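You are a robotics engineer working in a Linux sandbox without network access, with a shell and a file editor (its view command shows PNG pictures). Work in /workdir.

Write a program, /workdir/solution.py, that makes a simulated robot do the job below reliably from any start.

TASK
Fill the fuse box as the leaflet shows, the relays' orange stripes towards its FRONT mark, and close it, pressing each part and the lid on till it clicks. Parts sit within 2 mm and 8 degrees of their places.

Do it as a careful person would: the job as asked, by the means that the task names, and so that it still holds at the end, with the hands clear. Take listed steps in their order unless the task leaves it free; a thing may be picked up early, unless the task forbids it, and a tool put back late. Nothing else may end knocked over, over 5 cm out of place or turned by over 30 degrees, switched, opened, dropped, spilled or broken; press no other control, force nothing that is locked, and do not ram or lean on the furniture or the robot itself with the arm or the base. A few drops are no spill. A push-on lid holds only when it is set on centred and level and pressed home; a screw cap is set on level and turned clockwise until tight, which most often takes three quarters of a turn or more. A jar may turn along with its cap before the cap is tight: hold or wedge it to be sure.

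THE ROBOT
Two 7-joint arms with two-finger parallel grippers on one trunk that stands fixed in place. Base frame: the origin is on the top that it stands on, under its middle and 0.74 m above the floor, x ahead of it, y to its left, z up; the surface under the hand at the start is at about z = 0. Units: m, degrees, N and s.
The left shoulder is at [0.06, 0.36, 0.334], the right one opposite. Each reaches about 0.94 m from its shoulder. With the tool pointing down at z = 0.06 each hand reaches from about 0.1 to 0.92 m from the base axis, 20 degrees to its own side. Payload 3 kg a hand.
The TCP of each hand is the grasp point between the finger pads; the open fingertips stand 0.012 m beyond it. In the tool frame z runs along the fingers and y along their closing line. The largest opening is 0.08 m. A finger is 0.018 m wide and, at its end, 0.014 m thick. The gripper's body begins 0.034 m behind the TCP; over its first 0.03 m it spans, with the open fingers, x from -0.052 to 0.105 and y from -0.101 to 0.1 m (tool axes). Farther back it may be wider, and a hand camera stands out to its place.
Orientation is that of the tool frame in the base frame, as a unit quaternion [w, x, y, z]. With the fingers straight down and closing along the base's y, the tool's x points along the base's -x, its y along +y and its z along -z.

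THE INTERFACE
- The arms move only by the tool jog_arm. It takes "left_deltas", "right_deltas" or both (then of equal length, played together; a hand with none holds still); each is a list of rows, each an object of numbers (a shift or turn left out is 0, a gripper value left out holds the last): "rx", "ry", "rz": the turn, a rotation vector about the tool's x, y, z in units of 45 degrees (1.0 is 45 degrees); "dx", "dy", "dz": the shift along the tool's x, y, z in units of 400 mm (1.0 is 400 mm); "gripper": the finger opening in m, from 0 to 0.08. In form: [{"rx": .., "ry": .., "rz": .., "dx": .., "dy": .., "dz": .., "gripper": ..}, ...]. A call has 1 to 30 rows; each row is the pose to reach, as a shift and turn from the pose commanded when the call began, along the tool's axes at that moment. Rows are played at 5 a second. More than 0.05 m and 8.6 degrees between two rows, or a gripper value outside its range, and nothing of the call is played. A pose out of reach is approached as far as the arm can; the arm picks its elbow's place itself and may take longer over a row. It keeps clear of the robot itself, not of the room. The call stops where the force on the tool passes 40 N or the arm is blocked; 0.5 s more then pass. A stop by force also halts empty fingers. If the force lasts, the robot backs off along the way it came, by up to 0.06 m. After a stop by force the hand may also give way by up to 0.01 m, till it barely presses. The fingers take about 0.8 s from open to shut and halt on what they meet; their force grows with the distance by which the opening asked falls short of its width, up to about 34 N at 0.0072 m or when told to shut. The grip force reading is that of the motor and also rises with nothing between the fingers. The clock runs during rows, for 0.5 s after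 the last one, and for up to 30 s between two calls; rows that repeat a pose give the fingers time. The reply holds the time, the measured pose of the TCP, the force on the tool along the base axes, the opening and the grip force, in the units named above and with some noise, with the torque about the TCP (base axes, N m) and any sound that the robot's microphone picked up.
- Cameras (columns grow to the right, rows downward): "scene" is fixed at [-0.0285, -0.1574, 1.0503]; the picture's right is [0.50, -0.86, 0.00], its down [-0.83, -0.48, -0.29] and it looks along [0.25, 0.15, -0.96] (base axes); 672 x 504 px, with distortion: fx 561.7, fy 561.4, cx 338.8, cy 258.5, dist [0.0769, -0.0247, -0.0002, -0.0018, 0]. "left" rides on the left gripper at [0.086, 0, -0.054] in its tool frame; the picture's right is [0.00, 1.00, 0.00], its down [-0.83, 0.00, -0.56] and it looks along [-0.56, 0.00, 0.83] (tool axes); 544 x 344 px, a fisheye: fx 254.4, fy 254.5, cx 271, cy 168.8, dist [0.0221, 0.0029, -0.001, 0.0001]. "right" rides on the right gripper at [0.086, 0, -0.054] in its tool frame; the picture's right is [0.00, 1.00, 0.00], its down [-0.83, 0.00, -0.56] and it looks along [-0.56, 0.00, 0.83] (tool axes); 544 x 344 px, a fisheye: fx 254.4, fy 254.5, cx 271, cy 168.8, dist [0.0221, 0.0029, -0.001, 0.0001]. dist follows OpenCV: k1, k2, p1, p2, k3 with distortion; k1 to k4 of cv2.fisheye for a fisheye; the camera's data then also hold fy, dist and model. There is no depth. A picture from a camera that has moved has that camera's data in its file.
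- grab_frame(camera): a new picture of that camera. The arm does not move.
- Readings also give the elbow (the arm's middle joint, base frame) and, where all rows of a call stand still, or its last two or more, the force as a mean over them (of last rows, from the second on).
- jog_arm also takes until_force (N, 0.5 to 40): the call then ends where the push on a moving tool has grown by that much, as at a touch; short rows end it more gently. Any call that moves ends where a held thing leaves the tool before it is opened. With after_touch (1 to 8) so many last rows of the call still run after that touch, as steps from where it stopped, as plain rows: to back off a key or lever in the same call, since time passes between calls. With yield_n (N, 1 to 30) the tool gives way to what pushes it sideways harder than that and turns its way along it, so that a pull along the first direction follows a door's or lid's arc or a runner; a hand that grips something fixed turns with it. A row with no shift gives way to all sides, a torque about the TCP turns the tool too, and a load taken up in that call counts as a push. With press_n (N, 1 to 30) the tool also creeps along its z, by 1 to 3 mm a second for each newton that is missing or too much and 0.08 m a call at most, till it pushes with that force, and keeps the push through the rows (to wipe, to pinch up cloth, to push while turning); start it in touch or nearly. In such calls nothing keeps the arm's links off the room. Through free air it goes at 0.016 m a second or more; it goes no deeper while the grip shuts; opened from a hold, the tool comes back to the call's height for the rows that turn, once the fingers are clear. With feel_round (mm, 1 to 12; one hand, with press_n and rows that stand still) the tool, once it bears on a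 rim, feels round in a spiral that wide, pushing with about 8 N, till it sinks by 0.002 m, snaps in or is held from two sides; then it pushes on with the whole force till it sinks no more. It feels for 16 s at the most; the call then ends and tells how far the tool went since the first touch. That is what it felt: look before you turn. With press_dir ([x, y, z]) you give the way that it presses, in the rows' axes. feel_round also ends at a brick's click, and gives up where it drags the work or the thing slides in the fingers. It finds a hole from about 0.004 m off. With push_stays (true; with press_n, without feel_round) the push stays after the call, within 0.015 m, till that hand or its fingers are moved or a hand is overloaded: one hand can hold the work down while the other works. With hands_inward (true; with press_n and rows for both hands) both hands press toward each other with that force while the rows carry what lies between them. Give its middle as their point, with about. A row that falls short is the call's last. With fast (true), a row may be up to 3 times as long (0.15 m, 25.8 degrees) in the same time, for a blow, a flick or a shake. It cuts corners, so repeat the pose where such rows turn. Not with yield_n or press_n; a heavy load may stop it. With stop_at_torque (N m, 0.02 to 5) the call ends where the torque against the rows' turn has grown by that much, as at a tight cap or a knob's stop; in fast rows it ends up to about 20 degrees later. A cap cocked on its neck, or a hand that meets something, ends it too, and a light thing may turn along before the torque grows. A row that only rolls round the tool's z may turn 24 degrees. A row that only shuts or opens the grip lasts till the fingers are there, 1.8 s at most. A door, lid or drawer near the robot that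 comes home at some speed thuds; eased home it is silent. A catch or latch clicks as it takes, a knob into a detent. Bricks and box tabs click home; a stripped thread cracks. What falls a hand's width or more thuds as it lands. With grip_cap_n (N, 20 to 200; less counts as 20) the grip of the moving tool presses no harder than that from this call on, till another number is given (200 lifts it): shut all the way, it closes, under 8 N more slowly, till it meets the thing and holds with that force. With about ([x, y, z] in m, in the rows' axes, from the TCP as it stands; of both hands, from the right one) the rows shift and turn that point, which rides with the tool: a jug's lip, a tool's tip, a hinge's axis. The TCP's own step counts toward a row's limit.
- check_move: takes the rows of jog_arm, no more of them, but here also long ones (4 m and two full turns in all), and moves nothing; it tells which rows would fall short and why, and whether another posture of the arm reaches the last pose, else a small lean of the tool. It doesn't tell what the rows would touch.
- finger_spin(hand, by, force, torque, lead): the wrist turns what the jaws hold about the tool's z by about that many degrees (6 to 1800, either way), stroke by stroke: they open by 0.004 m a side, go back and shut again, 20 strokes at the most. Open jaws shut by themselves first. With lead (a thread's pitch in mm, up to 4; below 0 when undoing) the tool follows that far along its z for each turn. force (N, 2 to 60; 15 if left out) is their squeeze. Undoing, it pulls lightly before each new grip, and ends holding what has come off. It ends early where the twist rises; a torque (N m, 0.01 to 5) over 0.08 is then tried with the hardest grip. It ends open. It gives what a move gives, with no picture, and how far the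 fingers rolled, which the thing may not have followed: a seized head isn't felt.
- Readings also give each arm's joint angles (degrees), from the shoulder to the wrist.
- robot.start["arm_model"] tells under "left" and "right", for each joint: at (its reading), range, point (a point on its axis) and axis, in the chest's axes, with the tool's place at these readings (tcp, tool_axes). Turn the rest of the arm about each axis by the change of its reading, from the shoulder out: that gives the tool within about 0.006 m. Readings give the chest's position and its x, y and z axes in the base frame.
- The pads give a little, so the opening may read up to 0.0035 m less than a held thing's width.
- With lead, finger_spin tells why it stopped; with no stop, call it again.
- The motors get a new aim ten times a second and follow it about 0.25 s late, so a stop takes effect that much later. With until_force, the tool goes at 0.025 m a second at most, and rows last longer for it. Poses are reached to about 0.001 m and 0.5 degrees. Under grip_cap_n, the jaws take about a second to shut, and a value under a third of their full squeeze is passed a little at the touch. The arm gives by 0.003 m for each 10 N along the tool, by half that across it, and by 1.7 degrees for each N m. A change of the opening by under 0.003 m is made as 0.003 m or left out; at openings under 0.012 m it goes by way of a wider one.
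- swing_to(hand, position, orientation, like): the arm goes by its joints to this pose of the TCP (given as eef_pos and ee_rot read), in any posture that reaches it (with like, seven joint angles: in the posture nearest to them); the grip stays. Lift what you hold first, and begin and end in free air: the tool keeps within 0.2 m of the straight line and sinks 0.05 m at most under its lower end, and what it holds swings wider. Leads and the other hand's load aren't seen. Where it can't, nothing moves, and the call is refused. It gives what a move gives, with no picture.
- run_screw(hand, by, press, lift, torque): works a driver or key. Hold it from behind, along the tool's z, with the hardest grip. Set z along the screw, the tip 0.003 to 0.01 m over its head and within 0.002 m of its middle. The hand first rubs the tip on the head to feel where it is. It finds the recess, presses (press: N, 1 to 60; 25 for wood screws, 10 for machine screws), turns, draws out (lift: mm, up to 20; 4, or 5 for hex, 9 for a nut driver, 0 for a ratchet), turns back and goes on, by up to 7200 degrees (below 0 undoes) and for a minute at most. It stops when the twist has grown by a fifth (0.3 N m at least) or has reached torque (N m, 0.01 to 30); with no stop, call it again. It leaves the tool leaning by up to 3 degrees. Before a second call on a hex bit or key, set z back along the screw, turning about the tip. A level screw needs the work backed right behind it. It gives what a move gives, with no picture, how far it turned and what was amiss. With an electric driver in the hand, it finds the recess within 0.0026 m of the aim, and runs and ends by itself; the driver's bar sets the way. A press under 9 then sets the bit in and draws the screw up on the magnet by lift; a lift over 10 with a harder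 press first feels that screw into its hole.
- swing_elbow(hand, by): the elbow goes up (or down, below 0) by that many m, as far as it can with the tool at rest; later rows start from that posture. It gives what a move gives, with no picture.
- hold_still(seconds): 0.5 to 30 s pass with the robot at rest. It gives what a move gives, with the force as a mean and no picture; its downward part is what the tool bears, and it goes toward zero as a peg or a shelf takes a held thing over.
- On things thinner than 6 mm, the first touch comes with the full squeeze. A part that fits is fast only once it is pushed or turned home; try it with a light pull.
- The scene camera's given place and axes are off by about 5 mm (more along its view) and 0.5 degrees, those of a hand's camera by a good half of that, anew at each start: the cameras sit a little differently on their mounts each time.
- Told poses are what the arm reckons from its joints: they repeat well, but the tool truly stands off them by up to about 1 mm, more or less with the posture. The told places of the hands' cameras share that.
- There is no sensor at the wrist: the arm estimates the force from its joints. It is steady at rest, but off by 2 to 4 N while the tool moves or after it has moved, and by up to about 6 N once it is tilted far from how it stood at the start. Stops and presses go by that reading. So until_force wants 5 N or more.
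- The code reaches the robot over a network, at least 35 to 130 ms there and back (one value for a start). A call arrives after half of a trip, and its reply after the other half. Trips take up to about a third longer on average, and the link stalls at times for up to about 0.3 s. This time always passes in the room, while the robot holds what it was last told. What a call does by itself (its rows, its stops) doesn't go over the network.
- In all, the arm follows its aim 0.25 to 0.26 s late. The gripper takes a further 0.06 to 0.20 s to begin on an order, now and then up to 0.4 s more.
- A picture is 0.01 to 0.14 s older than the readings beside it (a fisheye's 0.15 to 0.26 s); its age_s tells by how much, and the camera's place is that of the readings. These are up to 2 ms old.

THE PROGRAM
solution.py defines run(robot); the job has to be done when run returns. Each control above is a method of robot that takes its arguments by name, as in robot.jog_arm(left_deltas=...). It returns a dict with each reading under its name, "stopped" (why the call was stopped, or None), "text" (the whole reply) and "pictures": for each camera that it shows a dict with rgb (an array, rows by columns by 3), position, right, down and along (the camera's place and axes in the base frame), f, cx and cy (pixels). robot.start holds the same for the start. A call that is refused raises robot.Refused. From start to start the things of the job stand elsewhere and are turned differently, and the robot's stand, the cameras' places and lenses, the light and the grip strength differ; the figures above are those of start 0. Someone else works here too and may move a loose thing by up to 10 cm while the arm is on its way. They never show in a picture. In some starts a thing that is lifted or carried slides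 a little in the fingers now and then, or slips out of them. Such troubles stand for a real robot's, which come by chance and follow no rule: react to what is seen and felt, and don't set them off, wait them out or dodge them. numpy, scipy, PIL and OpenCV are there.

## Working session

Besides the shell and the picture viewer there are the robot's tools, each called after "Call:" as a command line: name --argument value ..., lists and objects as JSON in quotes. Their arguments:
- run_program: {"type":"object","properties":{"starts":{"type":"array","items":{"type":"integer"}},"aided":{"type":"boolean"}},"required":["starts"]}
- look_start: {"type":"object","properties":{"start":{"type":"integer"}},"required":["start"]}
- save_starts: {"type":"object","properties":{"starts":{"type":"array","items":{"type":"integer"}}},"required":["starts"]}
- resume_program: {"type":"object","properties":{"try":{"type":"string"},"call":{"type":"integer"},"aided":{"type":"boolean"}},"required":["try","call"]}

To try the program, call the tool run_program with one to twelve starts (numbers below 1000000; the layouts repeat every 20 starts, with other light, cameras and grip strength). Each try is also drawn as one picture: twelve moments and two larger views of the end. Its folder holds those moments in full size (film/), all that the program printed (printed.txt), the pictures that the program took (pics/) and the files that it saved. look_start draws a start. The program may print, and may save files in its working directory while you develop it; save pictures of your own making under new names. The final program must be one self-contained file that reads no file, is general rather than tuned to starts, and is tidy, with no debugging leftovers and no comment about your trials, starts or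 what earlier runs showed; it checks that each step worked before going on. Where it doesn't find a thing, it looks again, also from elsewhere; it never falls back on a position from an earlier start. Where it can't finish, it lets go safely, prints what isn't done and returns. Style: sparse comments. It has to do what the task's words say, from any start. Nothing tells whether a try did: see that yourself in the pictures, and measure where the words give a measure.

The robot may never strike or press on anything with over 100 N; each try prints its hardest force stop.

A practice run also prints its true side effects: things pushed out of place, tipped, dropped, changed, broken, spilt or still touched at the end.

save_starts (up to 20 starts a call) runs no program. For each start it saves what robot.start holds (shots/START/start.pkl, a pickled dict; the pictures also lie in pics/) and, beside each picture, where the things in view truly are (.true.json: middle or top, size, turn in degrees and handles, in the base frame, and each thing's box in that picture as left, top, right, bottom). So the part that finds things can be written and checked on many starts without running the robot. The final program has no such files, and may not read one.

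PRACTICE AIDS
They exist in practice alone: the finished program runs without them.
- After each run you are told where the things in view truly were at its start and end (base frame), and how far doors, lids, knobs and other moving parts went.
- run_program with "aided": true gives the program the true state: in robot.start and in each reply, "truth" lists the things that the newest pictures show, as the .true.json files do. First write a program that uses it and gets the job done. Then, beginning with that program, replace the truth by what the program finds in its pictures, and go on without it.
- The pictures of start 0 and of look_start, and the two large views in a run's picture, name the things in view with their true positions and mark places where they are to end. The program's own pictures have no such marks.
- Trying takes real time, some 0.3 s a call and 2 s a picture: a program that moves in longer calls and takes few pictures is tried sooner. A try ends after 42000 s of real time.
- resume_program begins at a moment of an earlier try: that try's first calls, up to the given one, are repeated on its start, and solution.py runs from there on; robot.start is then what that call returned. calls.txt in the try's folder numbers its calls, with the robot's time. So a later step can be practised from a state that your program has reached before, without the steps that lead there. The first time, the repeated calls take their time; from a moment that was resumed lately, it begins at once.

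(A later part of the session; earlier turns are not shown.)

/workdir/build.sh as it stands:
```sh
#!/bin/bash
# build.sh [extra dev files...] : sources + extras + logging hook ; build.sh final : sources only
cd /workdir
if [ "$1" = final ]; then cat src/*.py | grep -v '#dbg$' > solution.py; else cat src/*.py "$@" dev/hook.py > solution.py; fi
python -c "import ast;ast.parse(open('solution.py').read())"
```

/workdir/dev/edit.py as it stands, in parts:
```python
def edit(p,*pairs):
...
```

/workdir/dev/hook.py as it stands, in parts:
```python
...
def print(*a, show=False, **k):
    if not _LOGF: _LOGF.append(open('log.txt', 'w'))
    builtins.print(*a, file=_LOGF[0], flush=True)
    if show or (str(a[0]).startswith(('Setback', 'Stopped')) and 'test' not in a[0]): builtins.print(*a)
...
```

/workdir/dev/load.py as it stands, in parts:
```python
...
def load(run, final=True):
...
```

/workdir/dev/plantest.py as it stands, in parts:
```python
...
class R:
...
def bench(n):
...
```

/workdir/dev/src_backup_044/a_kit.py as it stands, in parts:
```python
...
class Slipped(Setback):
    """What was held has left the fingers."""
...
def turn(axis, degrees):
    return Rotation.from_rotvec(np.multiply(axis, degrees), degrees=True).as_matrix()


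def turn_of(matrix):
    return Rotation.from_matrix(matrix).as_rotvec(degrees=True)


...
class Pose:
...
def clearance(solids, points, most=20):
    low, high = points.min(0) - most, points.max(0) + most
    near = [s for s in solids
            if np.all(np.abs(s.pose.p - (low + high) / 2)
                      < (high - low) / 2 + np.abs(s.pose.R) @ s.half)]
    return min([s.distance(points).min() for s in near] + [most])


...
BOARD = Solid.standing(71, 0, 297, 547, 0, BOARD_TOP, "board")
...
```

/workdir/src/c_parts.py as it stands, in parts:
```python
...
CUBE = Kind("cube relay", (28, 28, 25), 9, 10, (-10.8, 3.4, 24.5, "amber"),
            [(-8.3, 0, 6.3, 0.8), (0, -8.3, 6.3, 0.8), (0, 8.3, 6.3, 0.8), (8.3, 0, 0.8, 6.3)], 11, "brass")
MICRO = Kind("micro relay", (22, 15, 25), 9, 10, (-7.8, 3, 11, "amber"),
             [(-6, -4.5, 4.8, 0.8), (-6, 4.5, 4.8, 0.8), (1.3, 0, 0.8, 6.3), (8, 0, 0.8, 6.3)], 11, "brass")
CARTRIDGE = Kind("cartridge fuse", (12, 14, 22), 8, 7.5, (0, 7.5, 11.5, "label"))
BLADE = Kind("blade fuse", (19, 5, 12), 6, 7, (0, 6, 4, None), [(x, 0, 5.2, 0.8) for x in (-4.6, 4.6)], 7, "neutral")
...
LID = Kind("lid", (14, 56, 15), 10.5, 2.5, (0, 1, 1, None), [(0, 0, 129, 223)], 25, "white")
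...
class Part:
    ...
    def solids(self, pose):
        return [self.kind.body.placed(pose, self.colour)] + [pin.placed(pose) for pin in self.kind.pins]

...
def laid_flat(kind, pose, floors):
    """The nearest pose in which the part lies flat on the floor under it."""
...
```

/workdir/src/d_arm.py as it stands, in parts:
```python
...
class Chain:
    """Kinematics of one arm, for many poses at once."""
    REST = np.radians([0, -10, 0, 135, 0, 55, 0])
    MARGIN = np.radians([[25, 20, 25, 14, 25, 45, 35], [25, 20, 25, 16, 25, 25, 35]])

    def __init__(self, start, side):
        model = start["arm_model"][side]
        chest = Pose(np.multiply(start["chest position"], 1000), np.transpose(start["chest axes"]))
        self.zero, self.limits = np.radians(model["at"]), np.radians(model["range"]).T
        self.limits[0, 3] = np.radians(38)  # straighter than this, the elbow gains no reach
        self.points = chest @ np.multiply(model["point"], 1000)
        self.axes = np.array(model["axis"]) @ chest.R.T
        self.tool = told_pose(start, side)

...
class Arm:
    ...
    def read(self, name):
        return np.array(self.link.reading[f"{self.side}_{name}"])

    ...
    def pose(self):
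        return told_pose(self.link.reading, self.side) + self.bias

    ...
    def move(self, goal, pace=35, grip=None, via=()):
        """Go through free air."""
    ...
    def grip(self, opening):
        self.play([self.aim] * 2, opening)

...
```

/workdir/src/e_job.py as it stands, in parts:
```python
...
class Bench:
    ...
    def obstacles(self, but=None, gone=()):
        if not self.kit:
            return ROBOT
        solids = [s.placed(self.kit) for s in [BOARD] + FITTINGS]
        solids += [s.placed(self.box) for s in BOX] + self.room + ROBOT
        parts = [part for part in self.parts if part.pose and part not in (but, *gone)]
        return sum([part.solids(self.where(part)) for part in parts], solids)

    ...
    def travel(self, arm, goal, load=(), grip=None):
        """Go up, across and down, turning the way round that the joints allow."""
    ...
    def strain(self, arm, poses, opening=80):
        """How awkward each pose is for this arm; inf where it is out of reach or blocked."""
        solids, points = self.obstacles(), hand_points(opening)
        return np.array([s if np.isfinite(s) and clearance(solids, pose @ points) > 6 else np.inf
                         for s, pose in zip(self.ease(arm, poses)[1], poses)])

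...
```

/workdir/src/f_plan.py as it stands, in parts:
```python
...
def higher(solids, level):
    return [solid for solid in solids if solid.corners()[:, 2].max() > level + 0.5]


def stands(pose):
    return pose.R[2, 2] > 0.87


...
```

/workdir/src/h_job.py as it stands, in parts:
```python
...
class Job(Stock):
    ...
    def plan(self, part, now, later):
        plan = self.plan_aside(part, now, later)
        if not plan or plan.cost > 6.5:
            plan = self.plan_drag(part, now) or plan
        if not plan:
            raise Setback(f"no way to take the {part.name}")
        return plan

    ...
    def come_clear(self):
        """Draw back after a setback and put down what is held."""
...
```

```bash
cd /workdir; cat > dev/exp_wood.py <<'EOF'

_pick, _persist = Job.pick, Job.persist
DROPPED = set()
def pick(self, part, plan):
    out = _pick(self, part, plan)
    rng = np.random.default_rng([int(abs(self.kit.p[0]) * 1000), self.parts.index(part)])
    if part not in DROPPED and part is not self.lid and rng.random() < (0.8 if part.kind.keyed else 0.3):
        DROPPED.add(part)
        arm = plan.arm
        here = (self.kit.inv @ arm.aim).p
        arm.move(arm.aim + 50 * Z)
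        for _ in range(20):
            spot = np.array([rng.uniform(20, 190), np.sign(here[1]) * rng.uniform(285, 330), 0])
            goal = Pose(self.kit @ spot + arm.aim.p[2] * Z, arm.aim.R)
            if np.isfinite(self.strain(arm, [goal, goal + -50 * Z * 0])).all():
                self.travel(arm, goal, part.solids(self.load[2]))
                break
        print("TESTDROP", part.name, (self.kit.inv @ arm.pose).p.round(), show=True)
        arm.grip(arm.opening + 12)
        raise Slipped("test drop of the " + part.name)
    return out
def persist(self, part, step):
    try:
        _persist(self, part, step)
    except Setback as e:
        print("GAVE UP", e, show=True)
        with suppress(Setback):
            self.come_clear()
Job.pick, Job.persist = pick, persist
EOF
./build.sh dev/exp_wood.py; sleep 400; cat /tmp/p1.txt /tmp/p2.txt; ps aux | grep plantest | head -3
```

```text
0 blue blade f drag 0.0 l op12/0 gc0.00 yaw0 tilt0 tip17.0 [16.  0.  0.] 64s
0 green cartri aside 3.1 l op22/14 gc0.50 yaw-71 tilt0 tip19.0 [175. 160.  18.] 43s
0 green cartri pass 1.9 l op22/14 gc0.43 yaw-131 tilt0 tip15.5 w12 2s
0 red cartridg pass 2.2 r op22/14 gc0.56 yaw-153 tilt0 tip19.0 w12 3s
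0 blue blade f pass 4.4 l op27/19 gc1.27 yaw-46 tilt0 tip12.8 w5 1s
0 r0.9 r0.9 r0.9 r0.9 r1.0 l1.0 l1.0 l1.0 l1.0 l1.5 l1.3 l1.1 l1.0 l1.3 l1.0 l1.0 r0.8
1 yellow blade aside 6.0 l op24/19 gc1.04 yaw-144 tilt15 tip12.8 [175. 235.  14.] 50s
1 green blade  drag 0.3 l op12/0 gc0.00 yaw-74 tilt0 tip17.0 [ 29. -17.   0.] 26s
1 green blade  drag 0.0 l op12/0 gc0.00 yaw-74 tilt0 tip17.0 [  0. -10.   0.] 18s
1 blue micro r aside 3.9 r op41/36 gc0.91 yaw-129 tilt0 tip15.5 [175. 160.  20.] 49s
1 blue micro r pass 1.7 r op30/22 gc0.36 yaw50 tilt0 tip15.5 w22 4s
1 yellow blade pass 3.6 r op27/19 gc1.27 yaw-144 tilt0 tip12.8 w5 1s
1 green blade  pass 3.7 l op27/19 gc1.27 yaw-14 tilt0 tip12.8 w5 1s
1 r0.9 r0.9 r0.9 r0.9 r1.0 r1.0 l1.0 l1.0 l1.0 l1.0 l1.7 l1.2 l1.1 l1.3 l1.0 l1.1 r0.8
2 red blade fu drag 0.3 l op12/0 gc0.00 yaw-149 tilt0 tip17.0 [ 21. -12.   0.] 34s
2 black cube r aside 3.0 r op36/28 gc0.53 yaw-179 tilt30 tip26.5 [175. 210.  36.] 9s
2 pink cartrid pass 2.2 l op22/14 gc0.54 yaw-93 tilt0 tip19.0 w14 5s
2 red blade fu fit 3.0 l op13/5 gc0.98 yaw0 tilt30 tip25.5 0s
2 orange blade fit 3.5 r op27/19 gc1.33 yaw90 tilt30 tip25.5 1s
2 red blade fu aside 5.9 l op27/19 gc0.72 yaw133 tilt0 tip12.8 [175. 160.  15.] 10s
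2 red blade fu pass 4.1 l op27/19 gc1.27 yaw43 tilt0 tip12.8 w5 2s
2 r0.9 r0.9 l1.2 r1.6 r2.4 r1.0 r1.0 r1.4 l1.1 l1.1 r2.4 l2.2 l1.5 l2.2 l2.2 r1.6
3 yellow blade drag 1.0 l op12/0 gc0.00 yaw-90 tilt0 tip17.0 [-15.   4.   0.] 116s
3 yellow blade drag 0.2 l op12/0 gc0.00 yaw-75 tilt0 tip17.0 [-21. -12.   0.] 22s
3 blue micro r aside 4.1 r op41/36 gc1.03 yaw132 tilt0 tip15.5 [175. 235.  20.] 52s
3 blue micro r pass 1.7 r op30/22 gc0.36 yaw42 tilt0 tip15.5 w22 2s
3 blue micro r aside 3.8 r op44/36 gc0.86 yaw62 tilt0 tip15.5 [175. 235.  20.] 35s
3 blue micro r pass 1.8 l op30/22 gc0.36 yaw-57 tilt0 tip15.5 w22 1s
3 yellow blade pass 3.8 l op27/19 gc1.27 yaw10 tilt0 tip12.8 w5 1s
3 r0.9 r0.9 r2.0 r1.0 r1.0 l1.0 l1.0 l1.0 l1.0 l1.7 l1.3 l1.1 l1.3 l1.0 l1.0 l1.1 l0.8
4 green cartri pass 2.1 l op22/14 gc0.56 yaw-122 tilt0 tip19.0 w12 5s
4 r0.9 r0.9 r0.9 r0.9 r1.0 l0.9 l1.0 l1.0 l1.0 l1.0 l1.0 l1.0 l1.0 l1.0 l1.0 l1.0 l1.0 l1.0 l0.8
5 r0.9 r0.9 r0.9 r0.9 r1.0 l1.0 r1.0 l1.0 l1.0 l1.0 l1.0 l1.7 l1.2 l1.1 l1.0 l1.3 l1.0 l1.0 l1.1 r0.8
6 red cartridg pass 2.2 l op22/14 gc0.56 yaw-89 tilt0 tip19.0 w12 5s
6 r0.9 r0.9 r0.9 r0.9 r0.9 l0.9 r1.0 l1.0 l1.0 l1.0 l1.2 l1.1 l1.0 l1.0 l1.0 l1.0 l1.0 l1.0 l0.8
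7 green cartri pass 2.1 l op22/14 gc0.56 yaw-161 tilt0 tip19.0 w12 2s
7 pink cartrid pass 2.1 l op22/14 gc0.56 yaw-122 tilt0 tip19.0 w12 6s
7 r0.9 r0.9 r0.9 r0.9 r0.9 r0.9 l1.0 l1.0 l1.0 r1.1 r1.2 l1.2 l1.0 l1.0 l1.0 l1.0 l1.0 l0.8
8 blue blade f drag 1.9 l op12/0 gc0.00 yaw75 tilt20 tip17.0 [24.  0.  0.] 23s
8 blue blade f pass 4.4 l op27/19 gc1.27 yaw171 tilt0 tip12.8 w5 1s
8 r0.9 r0.9 r0.9 r0.9 r1.0 l1.0 r1.0 l1.0 l1.0 l1.0 l1.0 l1.7 l1.3 l1.1 l1.0 l1.3 l1.0 l1.0 l0.8
9 orange blade pass 2.7 l op27/19 gc0.85 yaw-93 tilt0 tip7.0 w5 9s
9 r1.0 r0.9 r0.9 r0.9 r1.0 l1.0 r1.0 l1.0 l1.0 l1.0 l1.0 l1.7 l1.3 l1.0 l1.3 l1.0 l1.0 l1.1 r0.8
10 pink cartrid pass 2.1 l op22/14 gc0.56 yaw-159 tilt0 tip19.0 w12 5s
10 r0.9 r0.9 r1.5 r0.9 r1.1 r0.9 r1.0 r1.0 l1.0 l1.0 r1.0 r1.0 r1.1 r1.0 l1.2 r1.0 l1.0 l1.0 r0.8
11 blue cartrid pass 2.1 l op22/14 gc0.56 yaw0 tilt0 tip19.0 w12 5s
11 brown blade  aside 5.6 l op27/19 gc0.87 yaw-99 tilt0 tip12.8 [175. 185.  14.] 8s
11 brown blade  pass 3.6 r op27/19 gc1.27 yaw50 tilt0 tip12.8 w5 1s
11 r0.9 r0.9 r0.9 r0.9 r0.9 l0.9 r1.0 l1.0 l1.0 l1.0 l1.2 l1.1 l1.0 l1.0 l1.0 l1.0 l1.0 l0.8
12 yellow blade aside 6.3 l op22/19 gc1.02 yaw-20 tilt0 tip12.8 [175. 185.  14.] 17s
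12 blue blade f aside 6.1 l op27/19 gc1.10 yaw0 tilt0 tip12.8 [175. 235.  14.] 12s
12 blue blade f drag 0.0 l op12/0 gc0.00 yaw-179 tilt0 tip17.0 [-9. -5.  0.] 18s
12 blue blade f aside 6.6 l op24/19 gc0.73 yaw-104 tilt0 tip12.8 [150. 160.  14.] 11s
12 blue blade f pass 3.6 l op27/19 gc1.27 yaw-164 tilt0 tip12.8 w5 1s
12 yellow blade pass 3.6 l op27/19 gc1.27 yaw39 tilt0 tip12.8 w5 1s
12 blue blade f pass 3.6 r op27/19 gc1.27 yaw0 tilt0 tip12.8 w5 1s
12 r0.9 r0.9 r0.9 r0.9 r0.9 l0.9 r1.0 l1.0 l1.0 l1.0 l1.0 l1.2 l1.0 l1.0 l1.0 l1.0 r0.8
13 yellow blade aside 6.4 l op27/19 gc1.16 yaw-32 tilt15 tip12.8 [175. 235.  14.] 17s
13 blue cartrid pass 2.2 l op22/14 gc0.56 yaw-94 tilt0 tip19.0 w12 4s
13 red blade fu fit 2.5 l op13/5 gc0.98 yaw0 tilt30 tip25.5 1s
13 yellow blade pass 3.6 r op27/19 gc1.27 yaw-2 tilt0 tip12.8 w5 1s
13 r0.9 r0.9 r2.0 r0.9 r1.0 l1.0 r1.0 l1.0 l1.0 l1.0 l1.3 l1.1 l1.0 l1.0 l1.0 l1.1 l0.8
14 blue blade f drag 0.7 l op12/0 gc0.00 yaw-149 tilt0 tip17.0 [21. 12.  0.] 29s
14 blue blade f pass 3.7 r op27/19 gc1.27 yaw118 tilt0 tip12.8 w5 1s
14 r0.9 r0.9 r0.9 r0.9 r1.0 l0.9 l1.0 l1.0 l1.0 l1.0 l1.0 l1.0 l1.0 l1.0 l1.0 l1.0 l1.0 l1.0 l0.8
15 brown blade  drag 0.3 l op12/0 gc0.00 yaw-90 tilt0 tip17.0 [-16.   0.   0.] 28s
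15 brown blade  aside 6.0 l op27/19 gc1.04 yaw-10 tilt15 tip12.8 [175. 235.  14.] 6s
15 brown blade  pass 3.6 r op27/19 gc1.27 yaw49 tilt0 tip12.8 w5 1s
15 blue blade f aside 5.3 l op27/19 gc0.72 yaw30 tilt0 tip12.8 [175. 160.  14.] 7s
15 blue blade f pass 3.6 r op27/19 gc1.27 yaw30 tilt0 tip12.8 w5 1s
15 r0.9 r0.9 r2.0 r0.9 r1.0 l1.0 r1.0 l1.0 l1.0 l1.0 l1.0 l1.7 l1.3 l1.1 l1.0 l1.3 l1.0 r0.8
16 green blade  drag 0.0 l op12/0 gc0.00 yaw-89 tilt0 tip17.0 [9. 5. 0.] 68s
16 green blade  drag 0.7 l op12/0 gc0.00 yaw-74 tilt0 tip17.0 [ 29. -17.   0.] 28s
16 blue blade f drag 1.1 r op12/0 gc0.00 yaw-179 tilt20 tip17.0 [23.  6.  0.] 33s
16 FAIL no way to take the blue blade fuse
16 blue micro r aside 3.4 l op44/36 gc0.75 yaw-100 tilt0 tip15.5 [175. 160.  19.] 36s
16 blue micro r pass 1.7 l op30/22 gc0.36 yaw-130 tilt0 tip15.5 w22 2s
16 red blade fu pass 3.6 l op27/19 gc1.27 yaw-178 tilt0 tip12.8 w5 1s
16 green blade  aside 5.3 l op27/19 gc0.72 yaw133 tilt0 tip12.8 [175. 160.  14.] 9s
16 green blade  pass 3.6 r op27/19 gc1.27 yaw43 tilt0 tip12.8 w5 1s
16 r0.9 r0.9 r1.2 r0.9 r0.9 r1.0 r1.0 l1.0 l1.0 l1.0 r1.1 r1.2 l1.2 l1.0 l1.0 l0.8
17 blue blade f drag 0.3 l op12/0 gc0.00 yaw0 tilt0 tip17.0 [15.  4.  0.] 31s
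17 pink cartrid pass 2.1 l op22/14 gc0.56 yaw-78 tilt0 tip19.0 w12 6s
17 blue blade f pass 5.5 l op22/19 gc1.27 yaw100 tilt0 tip12.8 w5 1s
17 r0.9 r0.9 r1.1 r1.1 r1.3 l0.9 l1.0 l1.0 l1.0 l1.0 l1.1 l1.4 l1.0 l1.0 l1.6 l1.0 l1.1 l0.8
18 yellow blade drag 1.2 l op12/0 gc0.00 yaw-90 tilt0 tip17.0 [23. -6.  0.] 76s
18 yellow blade drag 0.0 l op12/0 gc0.00 yaw-75 tilt0 tip17.0 [  3. -10.   0.] 26s
18 FAIL no way to take the yellow blade fuse
18 orange blade pass 2.3 l op13/5 gc0.62 yaw-59 tilt0 tip7.0 w5 11s
18 r0.9 r0.9 r0.9 r0.9 r1.1 r0.9 r1.0 r1.0 r1.0 l1.0 l1.0 r1.0 r1.0 l1.2 r1.0 l1.0 l1.0 r0.8
19 FAIL no way to take the red blade fuse
19 blue blade f drag 0.0 l op12/0 gc0.00 yaw179 tilt0 tip17.0 [14. -8.  0.] 27s
19 blue blade f aside 6.4 l op27/19 gc0.73 yaw-31 tilt0 tip12.8 [175. 210.  14.] 7s
19 blue blade f pass 3.8 r op27/19 gc1.27 yaw-1 tilt0 tip12.8 w5 1s
19 r0.9 l0.9 r1.1 l0.9 l1.3 l0.9 l1.0 l1.0 l1.2 l1.1 l1.1 l1.0 l1.0 l1.0 l1.2 l1.0 l1.6 l0.8
agent    14473  0.0  0.0   4320  2672 ?        S    05:37   0:00 grep plantest
```

```bash
cd /workdir; cat > dev/x.py <<'EOF'
import sys; sys.argv=sys.argv[:1]
__name__='x'
exec(open('dev/plantest.py').read())
for n in (16,18,19):
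    b=bench(n); print(n, b.kit.p, turn_of(b.kit.R), [k for k in A if int(k.split('start')[1])%20==n])
    for p in b.parts:
        if not stands(p.pose): print('  ',p.name,p.pose.p,(p.pose@p.kind.body.pose.p),p.pose.R[:,2],p.pose.R[:,0])
EOF
python dev/x.py; grep -E "^PLAN|^find|Setback" runs/045_start436/log.txt | head -60; ls runs | grep -E "start(.*)(19|39|59|79|99|18|38|58|78|98)$"
```

```text
16 [305.31  40.65   0.  ] [0.   0.   0.08] ['014_start116']
   blue micro relay [ 82.01 197.3   19.5 ] [ 94.3 195.   19.5] [-0.98  0.18 -0.  ] [ 0.18  0.98 -0.  ]
   red blade fuse [ -11.36 -262.13   14.5 ] [  -5.36 -262.02   14.5 ] [-1.   -0.02  0.  ] [-0.02  1.   -0.  ]
   green blade fuse [  55.04 -138.63   14.5 ] [  50.95 -134.24   14.5 ] [ 0.68 -0.73  0.  ] [-0.73 -0.68  0.  ]
   blue blade fuse [ -11.35 -199.47   14.5 ] [ -13.04 -205.22   14.5 ] [ 0.28  0.96 -0.  ] [ 0.96 -0.28  0.  ]
18 [305.82  90.06   0.  ] [ 0.    0.   -0.11] ['014_start118']
   orange blade fuse [  63.25 -286.95    0.  ] [  63.25 -286.95    6.  ] [ 0. -0. -1.] [-0.51  0.86 -0.  ]
   yellow blade fuse [ -16.71 -123.09   14.5 ] [ -15.14 -128.88   14.5 ] [-0.26  0.97  0.  ] [-0.97 -0.26  0.  ]
19 [ 255.68 -110.27    0.  ] [ 0.    0.   -0.02] ['012_start19']
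   red blade fuse [ -30.6  -300.67    2.5 ] [ -27.16 -305.59    2.5 ] [-0.57  0.82  0.  ] [0.82 0.57 0.  ]
   blue blade fuse [   1.96 -238.89   14.5 ] [  -3.18 -235.79   14.5 ] [ 0.86 -0.52  0.  ] [-0.52 -0.86  0.  ]
find blue micro relay 12 [5441] (array([ 82.52, 197.52,  19.5 ]), array([-0.98,  0.19, -0.  ]), array([0.19, 0.98, 0.  ]))
find red blade fuse 12 [2391] (array([ -11.24, -262.1 ,   14.5 ]), array([-1.  , -0.01,  0.  ]), array([-0.01,  1.  ,  0.  ]))
find green blade fuse 12 [2105] (array([  55.27, -138.59,   14.5 ]), array([ 0.69, -0.73, -0.  ]), array([ 0.73,  0.69, -0.  ]))
find blue blade fuse 12 [2624] (array([ -11.4 , -199.57,   14.5 ]), array([ 0.28,  0.96, -0.  ]), array([-0.96,  0.28, -0.  ]))
PLAN green blade fuse drag left 0.0
PLAN green blade fuse drag left 0.5
PLAN blue blade fuse drag right 1.1
PLAN blue blade fuse aside left 5.9
PLAN black cube relay fit right 0.9
PLAN grey cube relay fit right 0.9
PLAN black cube relay fit right 0.9
PLAN blue micro relay fit right 0.9
PLAN white micro relay fit right 0.9
PLAN blue micro relay aside left 3.4
PLAN blue micro relay pass left 1.7
PLAN green cartridge fuse fit right 1.0
PLAN pink cartridge fuse fit right 1.0
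PLAN yellow cartridge fuse fit left 1.0
PLAN blue cartridge fuse fit left 1.0
PLAN red cartridge fuse fit left 1.0
PLAN red blade fuse fit right 1.1
PLAN blue blade fuse fit right 1.2
PLAN orange blade fuse fit left 1.2
PLAN yellow blade fuse fit left 1.0
PLAN red blade fuse pass left 3.6
PLAN green blade fuse aside left 5.4
PLAN green blade fuse pass right 3.6
Setback: the right hand fell short.
find green blade fuse 0 [] None
Setback: the green blade fuse is nowhere to be seen.
Setback: the green blade fuse is nowhere to be seen.
Setback: the green blade fuse is nowhere to be seen.
Setback: the green blade fuse is nowhere to be seen.
Setback: the green blade fuse is nowhere to be seen.
find green blade fuse 4 [2075] (array([178.22, 238.4 ,  14.5 ]), array([ 0.73,  0.69, -0.  ]), array([-0.69,  0.73,  0.  ]))
PLAN green blade fuse pass left 3.6
PLAN brown blade fuse fit left 1.0
PLAN blue blade fuse pass right 3.6
PLAN black lid fit right 0.8
012_start19
014_start118
014_start119
015_start118
032_start338
033_start358
039_start339
040_start339
041_start339
042_start359
045_start438
```

```bash
cd /workdir; for r in 042_start359 041_start339 033_start358 045_start438; do echo == $r; grep -E "^PLAN.*blade|^find|Setback" runs/$r/log.txt | cut -c1-170 | head -40; done; diff dev/src_backup_044/f_plan.py src/f_plan.py
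```

```text
== 042_start359
find red blade fuse 12 [1228] (array([ -28.88, -301.03,    2.5 ]), array([-0.57,  0.82,  0.  ]), array([ 0.82,  0.57, -0.  ]))
find blue blade fuse 12 [2244] (array([   3.39, -239.2 ,   14.5 ]), array([ 0.85, -0.52,  0.  ]), array([0.52, 0.85, 0.  ]))
PLAN red blade fuse drag left 1.5
PLAN blue blade fuse drag left 0.0
find grey cube relay 4 [] None
find grey cube relay 4 [2598] (array([144.57, 309.42,  14.  ]), array([ 1., -0., -0.]), array([-0., -1.,  0.]))
find grey cube relay 4 [] None
find grey cube relay 4 [2710] (array([207.61, 330.65,   0.  ]), array([-0., -0., -1.]), array([-0.08, -1.  ,  0.  ]))
PLAN red blade fuse fit left 1.0
PLAN blue blade fuse fit left 1.0
PLAN orange blade fuse fit left 1.0
PLAN yellow blade fuse fit left 1.2
PLAN red blade fuse aside left 7.5
PLAN red blade fuse pass right 3.7
PLAN green blade fuse fit left 1.0
PLAN brown blade fuse fit left 1.6
PLAN blue blade fuse aside left 5.5
PLAN blue blade fuse pass right 3.8
== 041_start339
== 033_start358
find orange blade fuse 12 [829, 493] (array([  62.5 , -287.11,    0.  ]), array([ 0., -0., -1.]), array([-0.53,  0.85, -0.  ]))
find yellow blade fuse 12 [2325] (array([ -17.31, -123.34,   14.5 ]), array([-0.24,  0.97, -0.  ]), array([0.97, 0.24, 0.  ]))
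PLAN yellow blade fuse drag left 0.0
PLAN yellow blade fuse aside left 6.1
PLAN red blade fuse fit right 1.0
PLAN blue blade fuse fit right 1.0
PLAN orange blade fuse pass left 2.5
PLAN orange blade fuse pass left 2.4
PLAN orange blade fuse pass left 1.9
PLAN orange blade fuse pass left 1.9
PLAN orange blade fuse pass left 2.4
PLAN orange blade fuse pass left 2.4
PLAN orange blade fuse pass left 2.6
PLAN orange blade fuse pass left 2.5
PLAN yellow blade fuse pass left 3.6
PLAN yellow blade fuse pass right 3.9
PLAN red blade fuse fit left 1.2
PLAN green blade fuse fit right 1.0
PLAN brown blade fuse fit left 1.0
PLAN blue blade fuse fit left 1.0
== 045_start438
find orange blade fuse 12 [745] (array([  62.87, -287.32,    0.  ]), array([-0., -0., -1.]), array([-0.51,  0.86, -0.  ]))
find yellow blade fuse 12 [2154] (array([ -16.81, -123.12,   14.5 ]), array([-0.25,  0.97, -0.  ]), array([ 0.97,  0.25, -0.  ]))
PLAN yellow blade fuse drag left 1.2
PLAN yellow blade fuse drag left 0.0
Setback: a part slipped out of the fingers.
find blue micro relay 4 [3881] (array([ 42.07, 136.01,  48.  ]), array([-0., -0.,  1.]), array([ 1.,  0., -0.]))
PLAN red blade fuse fit right 1.0
PLAN blue blade fuse fit right 1.0
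PLAN orange blade fuse pass left 2.3
Setback: the fingers did not close on the orange blade fuse.
find orange blade fuse 4 [2006] (array([196.16, 139.68,  14.5 ]), array([-0.51, -0.86,  0.  ]), array([-0.86,  0.51, -0.  ]))
PLAN orange blade fuse aside right 6.3
Setback: the fingers did not close on the orange blade fuse.
PLAN orange blade fuse aside right 6.8
Setback: the fingers did not close on the orange blade fuse.
PLAN orange blade fuse aside right 6.0
Setback: the fingers did not close on the orange blade fuse.
PLAN orange blade fuse aside right 6.2
Setback: the fingers did not close on the orange blade fuse.
PLAN orange blade fuse aside right 6.5
Setback: the fingers did not close on the orange blade fuse.
PLAN orange blade fuse aside right 6.6
Setback: the fingers did not close on the orange blade fuse.
PLAN orange blade fuse aside left 6.5
Setback: the fingers did not close on the orange blade fuse.
PLAN orange blade fuse aside left 6.6
Setback: the fingers did not close on the orange blade fuse.
PLAN orange blade fuse aside right 6.8
Setback: the fingers did not close on the orange blade fuse.
7c7
< STAGES = grid(range(-50, 220, 25), range(-240, 240, 25), [0]).reshape(-1, 3)
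---
> STAGES = grid(range(-50, 180, 25), range(-240, 240, 25), [0]).reshape(-1, 3)
14a15
>         self.axis = np.abs(tool.R[:, 1]).argmax()
35c36
<         if abs(up @ across) > 0.3:
---
>         if abs(up @ across) > 0.3 or (kind is BLADE and across[2]):
123c124,125
<                 yield from ((arm, grasp, gap, s + 2 * grasp.cost + 1 / gap + part.tried.count((arm, grasp)) / 2)
---
>                 worn = sum(0.5 * (other is grasp) + 0.25 * (other.axis == grasp.axis) for other in part.failed)
>                 yield from ((arm, grasp, gap, s + 2 * grasp.cost + 1 / gap + worn)
209c211
<         shifts = [0 * X] + [length * turn(Z, angle) @ X for angle in range(0, 360, 15) for length in (10, 16, 24, 34, 50)]
---
>         shifts = [0 * X] + [far * turn(Z, angle) @ X for angle in range(0, 360, 15) for far in (10, 16, 24, 34, 50)]
```

```bash
cd /workdir; grep -n "PLAN orange blade fuse aside right 6.3" runs/045_start438/log.txt; awk '/PLAN orange blade fuse aside right 6.3/{f=1} f{print; n++} n>22{exit}' runs/045_start438/log.txt | cut -c1-200; echo; awk '/PLAN blue blade fuse aside left 5.9/{f=1} f{print; n++} n>22{exit}' runs/045_start436/log.txt | cut -c1-200; grep -h "^held" runs/04[0-5]*/log.txt | awk '{print}' | wc -l
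```

```text
735:PLAN orange blade fuse aside right 6.3
PLAN orange blade fuse aside right 6.3
  631 1107s l jog14 p[547.  289.6 230.6] r[   1.8    2.7 -114.7] F[-3 -4 -1] w79.9 J[ -16   -1   24  136   -3   45 -104]  
  632 1110s l swi0 p[622.3 360.8 429.5] r[-0.1 -0.1  0. ] F[-3 -2 -2] w79.9 J[-19   0  19 104   0  76   0]  
  633 1111s l jog2 p[622.4 359.9 429.5] r[-0.1 -0.1 -0.1] F[-3 -2 -2] w79.9 J[-19   0  19 104   0  76   0]  
  635 1117s r jog25 p[476.7 253.   86.8] r[ -0.1   0.3 -30.7] F[0 2 0] w27.4 J[ 48  52  10  76 -10  53  91]  
  636 1118s r jog2 p[478.3 255.1  88.5] r[  0.   -0.2 -31.3] F[1 2 2] w27.4 J[ 49  53  10  75 -10  53  92]  
  637 1119s r jog2 p[478.1 254.1  84.1] r[  0.   -0.2 -31.3] F[1 2 0] w27.4 J[ 49  53  10  75 -10  52  92]  
  638 view 91
  639 1121s r jog2 p[499.8 241.1  84.5] r[  0.1  -0.1 -31.3] F[0 2 0] w27.4 J[ 47  53   9  75 -10  53  90]  
  640 1122s r jog4 p[499.5 241.4  57.4] r[  0.   -0.2 -31.3] F[1 3 1] w27.4 J[ 47  56   9  74 -10  51  90]  
  641 view 92
first 0.71
measure orange blade fuse flat q0.85 rough [-0.1  0.8 -0. ] [-0.  -0.   0.2] fine [-0.6  0.6 -0. ] [ 0.  -0.   0.1]
  642 1125s r jog4 p[499.5 242.5  41.3] r[  0.1  -0.1 -31.3] F[0 2 0] w27.4 J[ 48  58   9  72 -10  50  90]  
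  643 1128s r jog11 p[499.4 241.4  25.6] r[  0.1  -0.1 -31.3] F[0 2 1] w27.4 J[ 48  60   8  72 -10  49  90]  
  644 1129s r jog2 p[499.3 241.4  26.2] r[  0.1  -0.1 -31.3] F[2 1 1] w11.6 J[ 48  60   8  72 -10  49  90] stopped in row 2 (right hand): the force on the tool passed its limit at 40 N (the readings a
  645 1130s r jog2 p[499.3 241.4  26.1] r[  0.1  -0.1 -31.3] F[2 2 0] w27.4 J[ 48  60   8  72 -10  49  90]  
Setback: the fingers did not close on the orange blade fuse.
  646 1132s r jog5 p[499.2 241.4  55.9] r[  0.   -0.1 -31.3] F[0 1 1] w27.4 J[ 48  56   9  74 -10  51  90]  
  647 1133s r jog2 p[499.6 241.8  88.4] r[  0.   -0.2 -31.3] F[2 2 1] w27.4 J[48 53  9 74 -9 53 90]  
  649 1136s r jog12 p[324.8  90.2 179.1] r[-0.1  0.  -0.2] F[1 4 1] w79.9 J[ 40   9  20 132  -5  39  63]  
  650 view 93
box 18 [ 0.09 -0.02 -0.41] [ 0.71 -0.12 -0.41]

PLAN blue blade fuse aside left 5.9
  205 452s l jog28 p[ 366.5 -177.2   88.5] r[ -0.2  -0.1 -15.7] F[-2 -1 -1] w26.9 J[ 81  34 -21 112  19  37  32]  
  206 453s l jog2 p[ 366.5 -176.7   84.8] r[ -0.2  -0.1 -15.7] F[-2 -1  0] w26.9 J[ 80  35 -20 112  20  37  32]  
  207 view 42
  208 455s l jog6 p[ 313.7 -162.7   84.5] r[ -0.2  -0.1 -15.7] F[ 0 -1 -1] w26.9 J[ 86  30 -22 120  20  33  35]  
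  209 457s l jog4 p[ 313.9 -162.3   57.1] r[ -0.3   0.  -15.7] F[-2 -1  0] w26.9 J[ 85  33 -20 119  22  30  34]  
  210 view 43
first 0.88
measure blue blade fuse flat q0.92 rough [ 0.2 -0.1  0. ] [-0.  -0.  -0.4] fine [ 0.2 -0.2  0. ] [ 0.  -0.  -0.6]
  211 459s l jog3 p[ 313.9 -162.5   41. ] r[ -0.2  -0.1 -16.2] F[0 0 0] w26.9 J[ 84  36 -18 118  22  29  33]  
  212 461s l jog11 p[ 313.8 -162.4   25.7] r[ -0.2  -0.1 -16.2] F[-1 -1  0] w26.9 J[ 83  38 -17 118  23  28  32]  
  213 462s l jog2 p[ 313.8 -162.4   25.6] r[ -0.2  -0.1 -16.2] F[-1 -1  0] w17.9 J[ 83  38 -17 118  23  28  32]  
held [-0.09  9.5  11.39] [   0.16 -127.21  127.21]
  214 465s l jog9 p[ 313.5 -162.2   37. ] r[ -0.2  -0.1 -16.2] F[-2  0 -2] w17.9 J[ 83  36 -18 118  22  29  33]  
  215 467s l jog6 p[ 313.6 -162.1   89. ] r[ -0.2  -0.1 -16.2] F[-1  0 -1] w17.9 J[ 86  29 -21 120  18  34  35]  
  217 470s l jog16 p[477.8 197.2  89.3] r[ -0.1   0.  -45.3] F[-2 -1 -1] w17.9 J[ 50  14 -26 147  17  22 -36]  
  218 472s l jog7 p[477.9 196.7  37.6] r[ -0.1  -0.1 -45.8] F[-1 -1  1] w17.9 J[ 43  23 -17 144  26  15 -44]  
  219 475s l jog15 p[478.1 196.9  25.3] r[ -0.1  -0.1 -45.8] F[-1 -1  0] w17.9 J[ 42  25 -15 144  28  14 -45] stopped in row 10 (left hand): the force on the tool changed by as much as was asked; the 
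  220 477s l jog7 p[478.  196.7  42.8] r[ -0.1  -0.1 -45.8] F[-1  0 -2] w24.8 J[ 44  22 -18 145  25  16 -43]  
CHECK 8 advance black cube relay call 220
PLAN black cube relay fit right 0.9
  221 479s l jog6 p[477.7 197.   88.9] r[ -0.1  -0.1 -45.8] F[ 0 -3 -2] w24.8 J[ 49  14 -25 147  16  22 -36]  
  223 482s l jog8 p[561.2 213.3 186.1] r[ -4.3   0.3 -30.5] F[-1  0 -1] w24.8 J[ 45   9 -29 132  13  41 -25]  
424
```

```bash
cd /workdir; awk '/PLAN red blade fuse drag left 1.5/{f=1} f{print; n++} n>24{exit}' runs/042_start359/log.txt | cut -c1-170; echo; awk '/PLAN red blade fuse aside left 7.5/{f=1} f{print; n++} n>18{exit}' runs/042_start359/log.txt | cut -c1-170; echo; awk '/PLAN green blade fuse pass right 3.6/{f=1} f{print; n++} n>14{exit}' runs/045_start436/log.txt | cut -c1-190; python - <<'EOF'
import pickle
s=pickle.load(open('/workdir/shots/0/start.pkl','rb'))
print(s['arm_model']['right'])
EOF
```

```text
PLAN red blade fuse drag left 1.5
  99 191s r jog14 p[483.9 -35.  214.3] r[ -4.9   3.1 114.5] F[-1  1  0] w79.6 J[ 21   8  18 128 -10  46 -69]  
  100 194s r jog14 p[ 574.7 -212.4  330.8] r[-4.   1.7 49.8] F[ 1  3 -1] w79.6 J[ 10  -1   7 120  -4  62 -30]  
  101 197s r jog12 p[ 571.9 -360.3  429.2] r[0.2 0.1 0.1] F[ 2  3 -2] w79.6 J[  1  -9  -1 114   0  75   0]  
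  103 204s l jog30 p[ 215.  -417.1   93.8] r[ -28.5   -3.8 -163.1] F[ 2  2 -1] w0.0 J[ 66  67  17  50   5  64 -94]  
  104 205s l jog1 p[ 215.1 -417.1   94. ] r[ -28.5   -4.  -163. ] F[ 1  2 -1] w0.0 J[ 66  67  17  50   5  64 -94]  
  105 view 21
  106 207s l jog6 p[ 247.  -409.6   82.3] r[ -28.7   -4.  -163. ] F[0 2 0] w0.0 J[ 64  69  17  48   5  66 -97]  
  107 209s l jog5 p[ 236.2 -412.5   51.2] r[ -28.5   -3.8 -163. ] F[-2  1 -3] w0.0 J[ 66  73  17  45   4  64 -97]  
  108 view 22
first 0.76
measure red blade fuse flat q0.76 rough [-0.5 -0.1 -0. ] [-0.   0.   0.8] fine [-0.  -0.5 -0. ] [0.  0.  0.6]
  109 211s l jog4 p[ 225.1 -415.8   37.4] r[ -28.5   -4.  -162.5] F[1 2 1] w0.0 J[ 67  75  17  44   4  63 -96]  
  110 214s l jog13 p[ 225.3 -415.9   19.6] r[ -28.5   -4.  -162.5] F[2 2 6] w0.0 J[ 67  78  17  41   4  63 -96]  
  111 216s l jog4 p[ 225.6 -416.2   19.3] r[ -28.6   -4.2 -162.4] F[-1  1  7] w0.0 J[ 67  78  17  41   4  63 -96]  
  112 218s l jog11 p[ 235.  -416.4   19.4] r[ -28.5   -3.8 -162.5] F[2 2 0] w0.0 J[ 67  81  16  35   4  66 -96] stopped in row 9 (left hand): the force on the tool change
  113 219s l jog2 p[ 235.  -416.5   39.5] r[ -28.5   -4.  -162.5] F[-1  2 -1] w0.0 J[ 66  77  17  40   4  65 -96]  
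  114 221s l jog6 p[ 235.2 -416.2   91. ] r[ -28.6   -4.  -162.5] F[ 0  0 -2] w0.0 J[ 65  70  17  46   4  66 -95]  
  116 227s l jog28 p[ 275.7 -109.5  178.8] r[ 0.   0.  -0.3] F[-3  1 -1] w80.0 J[ 84   8 -19 134   4  38  62]  
  117 view 23
box 19 [-0.04  0.03  0.01] [-0.04  0.03  0.01]
board [(239, array([-0.59,  0.08, -0.02])), (239, array([-0.52,  0.08, -0.02]))]
CHECK 2 search red blade fuse call 117
  119 233s l jog17 p[ 298.9 -367.3  119.5] r[ -0.1  -0.  -90. ] F[0 1 1] w80.0 J[ 72  54   0  66   0  60 -18]  
  120 view 24

PLAN red blade fuse aside left 7.5
  794 1448s l jog2 p[218.6 -97.1  86.7] r[  0.5   0.  180. ] F[-1  3  0] w0.0 J[ 49  18  20 140 -14  24 -99]  
  796 1451s l jog13 p[ 273.5 -394.5   89. ] r[ -19.1   -6.1 -144.2] F[0 3 0] w27.1 J[ 60  61  18  64  -2  53 -76]  
  797 1452s l jog2 p[ 274.  -394.9   74.8] r[ -19.1   -6.1 -144.2] F[-1  3  0] w27.1 J[ 60  62  18  63  -2  52 -76]  
  798 view 127
  799 1454s l jog2 p[ 253.7 -409.1   81.1] r[ -19.1   -6.1 -144.2] F[-2  2 -2] w27.1 J[ 63  64  18  60  -2  54 -74]  
  800 1456s l jog5 p[ 245.8 -414.6   44.5] r[ -19.1   -6.1 -144.2] F[-1  2  0] w27.1 J[ 64  69  18  55  -3  53 -74]  
  801 view 128
first 0.68
measure red blade fuse flat q0.83 rough [-0.8 -0.4 -0. ] [-0.  -0.   2.5] fine [-0.3 -0.3 -0. ] [ 0. -0.  1.]
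  802 1458s l jog4 p[ 242.4 -417.6   29.5] r[ -19.    -6.2 -143. ] F[0 1 2] w27.1 J[ 65  71  18  53  -3  52 -73]  
  803 1461s l jog11 p[ 239.2 -419.6   14.3] r[ -19.    -6.2 -143. ] F[1 3 0] w27.1 J[ 66  74  18  50  -3  52 -72]  
  804 1462s l jog2 p[ 239.1 -419.6   14.3] r[ -19.    -6.2 -143. ] F[0 3 0] w17.8 J[ 66  74  18  50  -3  52 -72]  
held [ 3.8  -9.5  11.62] [ -15.82 -119.21 -119.21]
  805 1464s l jog9 p[ 238.5 -419.6   25.6] r[ -19.    -6.2 -143. ] F[1 1 1] w17.8 J[ 65  72  18  52  -3  52 -72]  
  806 1466s l jog6 p[ 238.5 -419.4   89. ] r[ -19.    -6.2 -143. ] F[0 1 0] w17.8 J[ 64  64  18  57  -3  55 -71]  
  808 1473s l jog30 p[428.9 103.   89. ] r[  4.7 -14.4  34.9] F[0 1 1] w17.8 J[ 96  22 -53 149  10  15  71]  
  809 1475s l jog7 p[429.1 102.4  36.7] r[  4.7 -14.4  34.9] F[0 0 0] w17.8 J[ 83  29 -37 147  17   8  68]  
  810 1477s l jog15 p[429.2 102.5  26.2] r[  4.7 -14.4  34.8] F[-1  2  1] w17.8 J[ 80  31 -35 146  18   7  67] stopped in row 10 (left hand): the force on the tool change

PLAN green blade fuse pass right 3.6
  775 1416s l jog6 p[483.  277.6  88.8] r[  -0.6    0.1 -136.7] F[-1  1  0] w24.7 J[  12   10   -1  150    1   20 -126]  
  777 1418s l jog11 p[530.8 306.2 210.6] r[ -0.5  -0.1 -87.9] F[-1  0  0] w24.7 J[ 11  -2  -5 141   0  41 -82]  
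  778 1421s l swi0 p[619.7 360.3 430.1] r[-0.3 -0.1  0.2] F[-2 -1 -1] w24.7 J[  7  -1  -7 105   0  76   0]  
  779 1422s l jog2 p[618.6 359.1 428.7] r[ 0.2  0.3 -0.5] F[-2  0  0] w24.7 J[  7  -1  -7 105   0  76   0]  
  781 1428s r jog26 p[513.7 306.9  89.8] r[ 0.2  0.1 43.2] F[-1  1  0] w27.0 J[ 52  79  14  26 -14  76  15]  
  782 1429s r jog2 p[513.5 306.2  86.2] r[ 0.2  0.1 43.1] F[-2  0  0] w27.0 J[ 52  81  14  23 -14  76  15]  
  783 view 102
  784 1431s r jog6 p[504.8 298.7  86.5] r[ 0.2  0.1 43.2] F[-1  1  0] w27.0 J[ 55  90  21   6 -21  84  14]  
  785 1432s r jog6 p[503.9 298.3  87.1] r[ 0.1  0.6 43.1] F[-1  0  0] w27.0 J[ 54  90  21   7 -20  84  14]  
Setback: the right hand fell short.
  786 1433s r jog5 p[504.2 298.9 116. ] r[ 0.1  0.6 43.2] F[-2  0 -1] w27.0 J[ 54  88  25   7 -24  87  14]  
  787 1436s r swi0 p[504.3 298.8 115.9] r[ 0.1  0.5 43.2] F[-2  0  0] w27.0 J[  53   93  130    6 -129   91   15]  
  check right hand would fall short: row 2, 3, 4, 5, 6, 7, 8, 9, 10, 11, 12, 13, 14 (row 2: the arm would meet the other arm; short by 0.0
  check right hand would fall short: row 2, 3, 4, 5, 6, 7, 8, 9, 10, 11, 12, 13, 14 (row 2: the arm would meet the other arm; short by 0.0
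{'at': [-3.74, -12.79, -0.48, 127.74, -0.11, 65.05, -4.21], 'range': [[-164.0, 164.0], [-99.0, 99.0], [-164.0, 164.0], [6.0, 174.0], [-164.0, 164.0], [-33.0, 179.0], [-209.0, 119.0]], 'point': [[0.06, -0.36, 0.0], [0.06, -0.36, 0.0], [-0.0098, -0.3554, 0.3082], [0.0704, -0.3614, 0.3265], [0.4524, -0.3893, 0.2393], [0.4524, -0.3893, 0.2393], [0.5402, -0.3957, 0.1323]], 'axis': [[0.0, 0.0, 1.0], [0.0653, 0.9979, 0.0], [-0.2209, 0.0144, 0.9752], [0.0733, 0.9973, 0.0018], [0.9043, -0.0657, -0.4218], [0.0725, 0.9974, 0.0001], [0.0, 0.0001, -1.0]], 'slides': [False, False, False, False, False, False, False], 'tcp': [0.5402, -0.3957, 0.0323], 'tool_axes': [[-1.0, -0.001, 0.0], [-0.001, 1.0, 0.0001], [0.0, 0.0001, -1.0]]}
```

```bash
cd /workdir; cat > dev/e1.py <<'EOF'
exec(open('dev/edit.py').read())
edit('src/f_plan.py', ("if abs(up @ across) > 0.3 or (kind is BLADE and across[2]):", "if abs(up @ across) > 0.3:"))
edit('src/d_arm.py', ("[[25, 20, 25, 14, 25, 45, 35]", "[[25, 20, 25, 20, 25, 45, 35]"), ("np.radians(38)  #", "np.radians(30)  #"))
EOF
python dev/e1.py; (python -u dev/plantest.py 19 16 > /tmp/p1.txt 2>&1 &  python -u dev/plantest.py 18 12 > /tmp/p2.txt 2>&1; wait); cat /tmp/p1.txt /tmp/p2.txt
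```

```text
19 red blade fu drag 2.2 l op12/0 gc0.00 yaw29 tilt20 tip5.0 [15. -4.  0.] 18s
19 blue blade f drag 0.0 l op12/0 gc0.00 yaw179 tilt0 tip17.0 [14. -8.  0.] 35s
19 red blade fu drag 1.0 l op12/0 gc0.00 yaw-150 tilt20 tip5.0 [15.  4.  0.] 18s
19 red blade fu aside 6.9 l op27/19 gc1.43 yaw34 tilt15 tip0.8 [175. 160.  15.] 12s
19 red blade fu pass 3.6 r op27/19 gc1.27 yaw-25 tilt0 tip12.8 w5 1s
19 blue blade f aside 6.4 l op27/19 gc0.73 yaw-31 tilt0 tip12.8 [175. 210.  14.] 8s
19 blue blade f pass 3.8 r op27/19 gc1.27 yaw-1 tilt0 tip12.8 w5 1s
19 r0.9 l0.9 r1.1 l0.9 l1.3 l0.9 l1.0 l1.0 l1.0 l1.0 l1.1 l1.0 l1.0 l1.0 l1.2 l1.0 l1.6 l0.8
16 green blade  drag 0.0 l op12/0 gc0.00 yaw-89 tilt0 tip17.0 [9. 5. 0.] 79s
16 green blade  drag 0.7 l op12/0 gc0.00 yaw-74 tilt0 tip17.0 [ 29. -17.   0.] 40s
16 blue blade f drag 1.1 r op12/0 gc0.00 yaw-179 tilt20 tip17.0 [23.  6.  0.] 47s
16 blue blade f aside 5.9 l op27/19 gc1.02 yaw-16 tilt0 tip12.8 [175. 160.  14.] 11s
16 blue micro r aside 3.4 l op44/36 gc0.75 yaw-100 tilt0 tip15.5 [175. 235.  19.] 35s
16 blue micro r pass 1.7 r op30/22 gc0.36 yaw-130 tilt0 tip15.5 w22 3s
16 red blade fu pass 3.6 l op27/19 gc1.27 yaw-178 tilt0 tip12.8 w5 1s
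16 green blade  aside 5.3 l op27/19 gc0.72 yaw133 tilt0 tip12.8 [175. 235.  14.] 12s
16 green blade  pass 3.6 r op27/19 gc1.27 yaw43 tilt0 tip12.8 w5 1s
16 blue blade f pass 3.6 r op27/19 gc1.27 yaw43 tilt0 tip12.8 w5 1s
16 r0.9 r0.9 r1.2 r0.9 r0.9 r1.0 r1.0 l1.0 l1.0 l1.0 r1.1 r1.2 l1.2 l1.0 l1.0 l0.8
18 yellow blade drag 1.2 l op12/0 gc0.00 yaw-90 tilt0 tip17.0 [23. -6.  0.] 84s
18 yellow blade drag 0.0 l op12/0 gc0.00 yaw-75 tilt0 tip17.0 [ -0. -34.   0.] 36s
18 yellow blade aside 5.7 l op24/19 gc0.84 yaw-74 tilt0 tip12.8 [175. 235.  14.] 14s
18 orange blade pass 2.3 l op13/5 gc0.62 yaw-59 tilt0 tip7.0 w5 11s
18 yellow blade pass 3.6 l op27/19 gc1.27 yaw45 tilt0 tip12.8 w5 1s
18 r0.9 r0.9 r0.9 r0.9 r1.1 r0.9 r1.0 r1.0 r1.0 l1.0 l1.0 r1.0 r1.0 l1.2 r1.0 l1.0 l1.0 r0.8
12 blue blade f aside 5.8 l op22/19 gc0.80 yaw-104 tilt0 tip12.8 [175. 185.  14.] 9s
12 blue blade f pass 3.6 l op27/19 gc1.27 yaw45 tilt0 tip12.8 w5 1s
12 yellow blade drag 0.8 l op12/0 gc0.00 yaw-134 tilt20 tip17.0 [14. -8.  0.] 47s
12 yellow blade drag 0.3 l op12/0 gc0.00 yaw90 tilt0 tip17.0 [ -3. -10.   0.] 36s
12 yellow blade aside 9.1 r op24/19 gc1.33 yaw69 tilt0 tip12.8 [175. 235.  14.] 22s
12 yellow blade pass 3.6 r op27/19 gc1.27 yaw129 tilt0 tip12.8 w5 1s
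12 blue blade f aside 5.9 l op27/19 gc1.02 yaw-89 tilt0 tip12.8 [175. 160.  14.] 9s
12 blue blade f pass 3.6 r op27/19 gc1.27 yaw60 tilt0 tip12.8 w5 1s
12 r0.9 r0.9 r0.9 r0.9 r0.9 l0.9 r1.0 l1.0 l1.0 l1.0 l1.0 l1.2 l1.0 l1.0 l1.0 l1.0 r0.8
```

```bash
cd /workdir; cat > dev/randplan.py <<'EOF'
import sys; ARGS=sys.argv[1:]; sys.argv=sys.argv[:1]
__name__='x'
exec(open('/workdir/dev/plantest.py').read())
BENCH={}
def case(seed):
    rng=np.random.default_rng(seed)
    n=int(rng.integers(20))
    if n not in BENCH: BENCH[n]=bench(n)
    b=BENCH[n]
    for p,q in zip(b.parts,bench(5).parts): p.pose,p.home,p.failed=q.pose,False,[]
    w=np.array([{CUBE:0.3,MICRO:1,CARTRIDGE:1,BLADE:2.5,LID:0}[p.kind] for p in b.parts])
    p=b.parts[rng.choice(20,p=w/w.sum())]
    solids=b.obstacles(but=p); home=p.pose
    while True:
        att=[turn(X,90),turn(X,-90),turn(Y,90),turn(Y,-90)][rng.integers(2 if p.kind is BLADE else 4)]
        R=turn(Z,rng.uniform(0,360))@att
        c=home.p+turn(Z,rng.uniform(0,360))@X*rng.uniform(12,48)
        pose=laid_flat(p.kind,Pose(c-R@p.kind.body.pose.p,R),[BOARD])
        skin=np.concatenate([s.skin(1) for s in p.solids(b.kit@pose)])
        if clearance(solids,skin)>-0.05 and clearance(higher(solids,12.1),skin)>0.3: break
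    p.pose=pose
    return n,b,p
def trial(seed):
    n,b,p=case(seed); out=[]; t=time.time(); start=(p.pose@p.kind.body.pose.p).round(); rng=np.random.default_rng(seed)
    def advance(q,pl):
        if q is p: out.append('%s%.1f'%(pl.action[:2]+pl.arm.side[0],pl.cost))
        q.pose=pl.goal or q.place; q.home=pl.action in('fit','pass')
    b.advance=advance; res='ok'
    try:
        for step in (b.make_room,b.fit):
            if step==b.fit:
                for q in b.parts[:b.parts.index(p)]: q.pose,q.home=q.place,True
            for _ in range(8):
                if step(p): break
            else: res='LOOPS'
    except Setback as e: res='FAIL'
    print(seed,res,'L%d'%n,p.name,start,' '.join(out),'%.0fs'%(time.time()-t),flush=True)
if ARGS and ARGS[0]=='range':
    for s in range(int(ARGS[1]),int(ARGS[2])): trial(s)
else:
    for s in ARGS: trial(int(s))
EOF
nohup nice python -u dev/randplan.py range 0 150 > /tmp/r1.txt 2>&1 &
./build.sh dev/exp_wood.py; sleep 60; cat /tmp/r1.txt
```

```text
0 ok L17 blue cartridge fuse [ 153. -225.   19.] par2.0 14s
```

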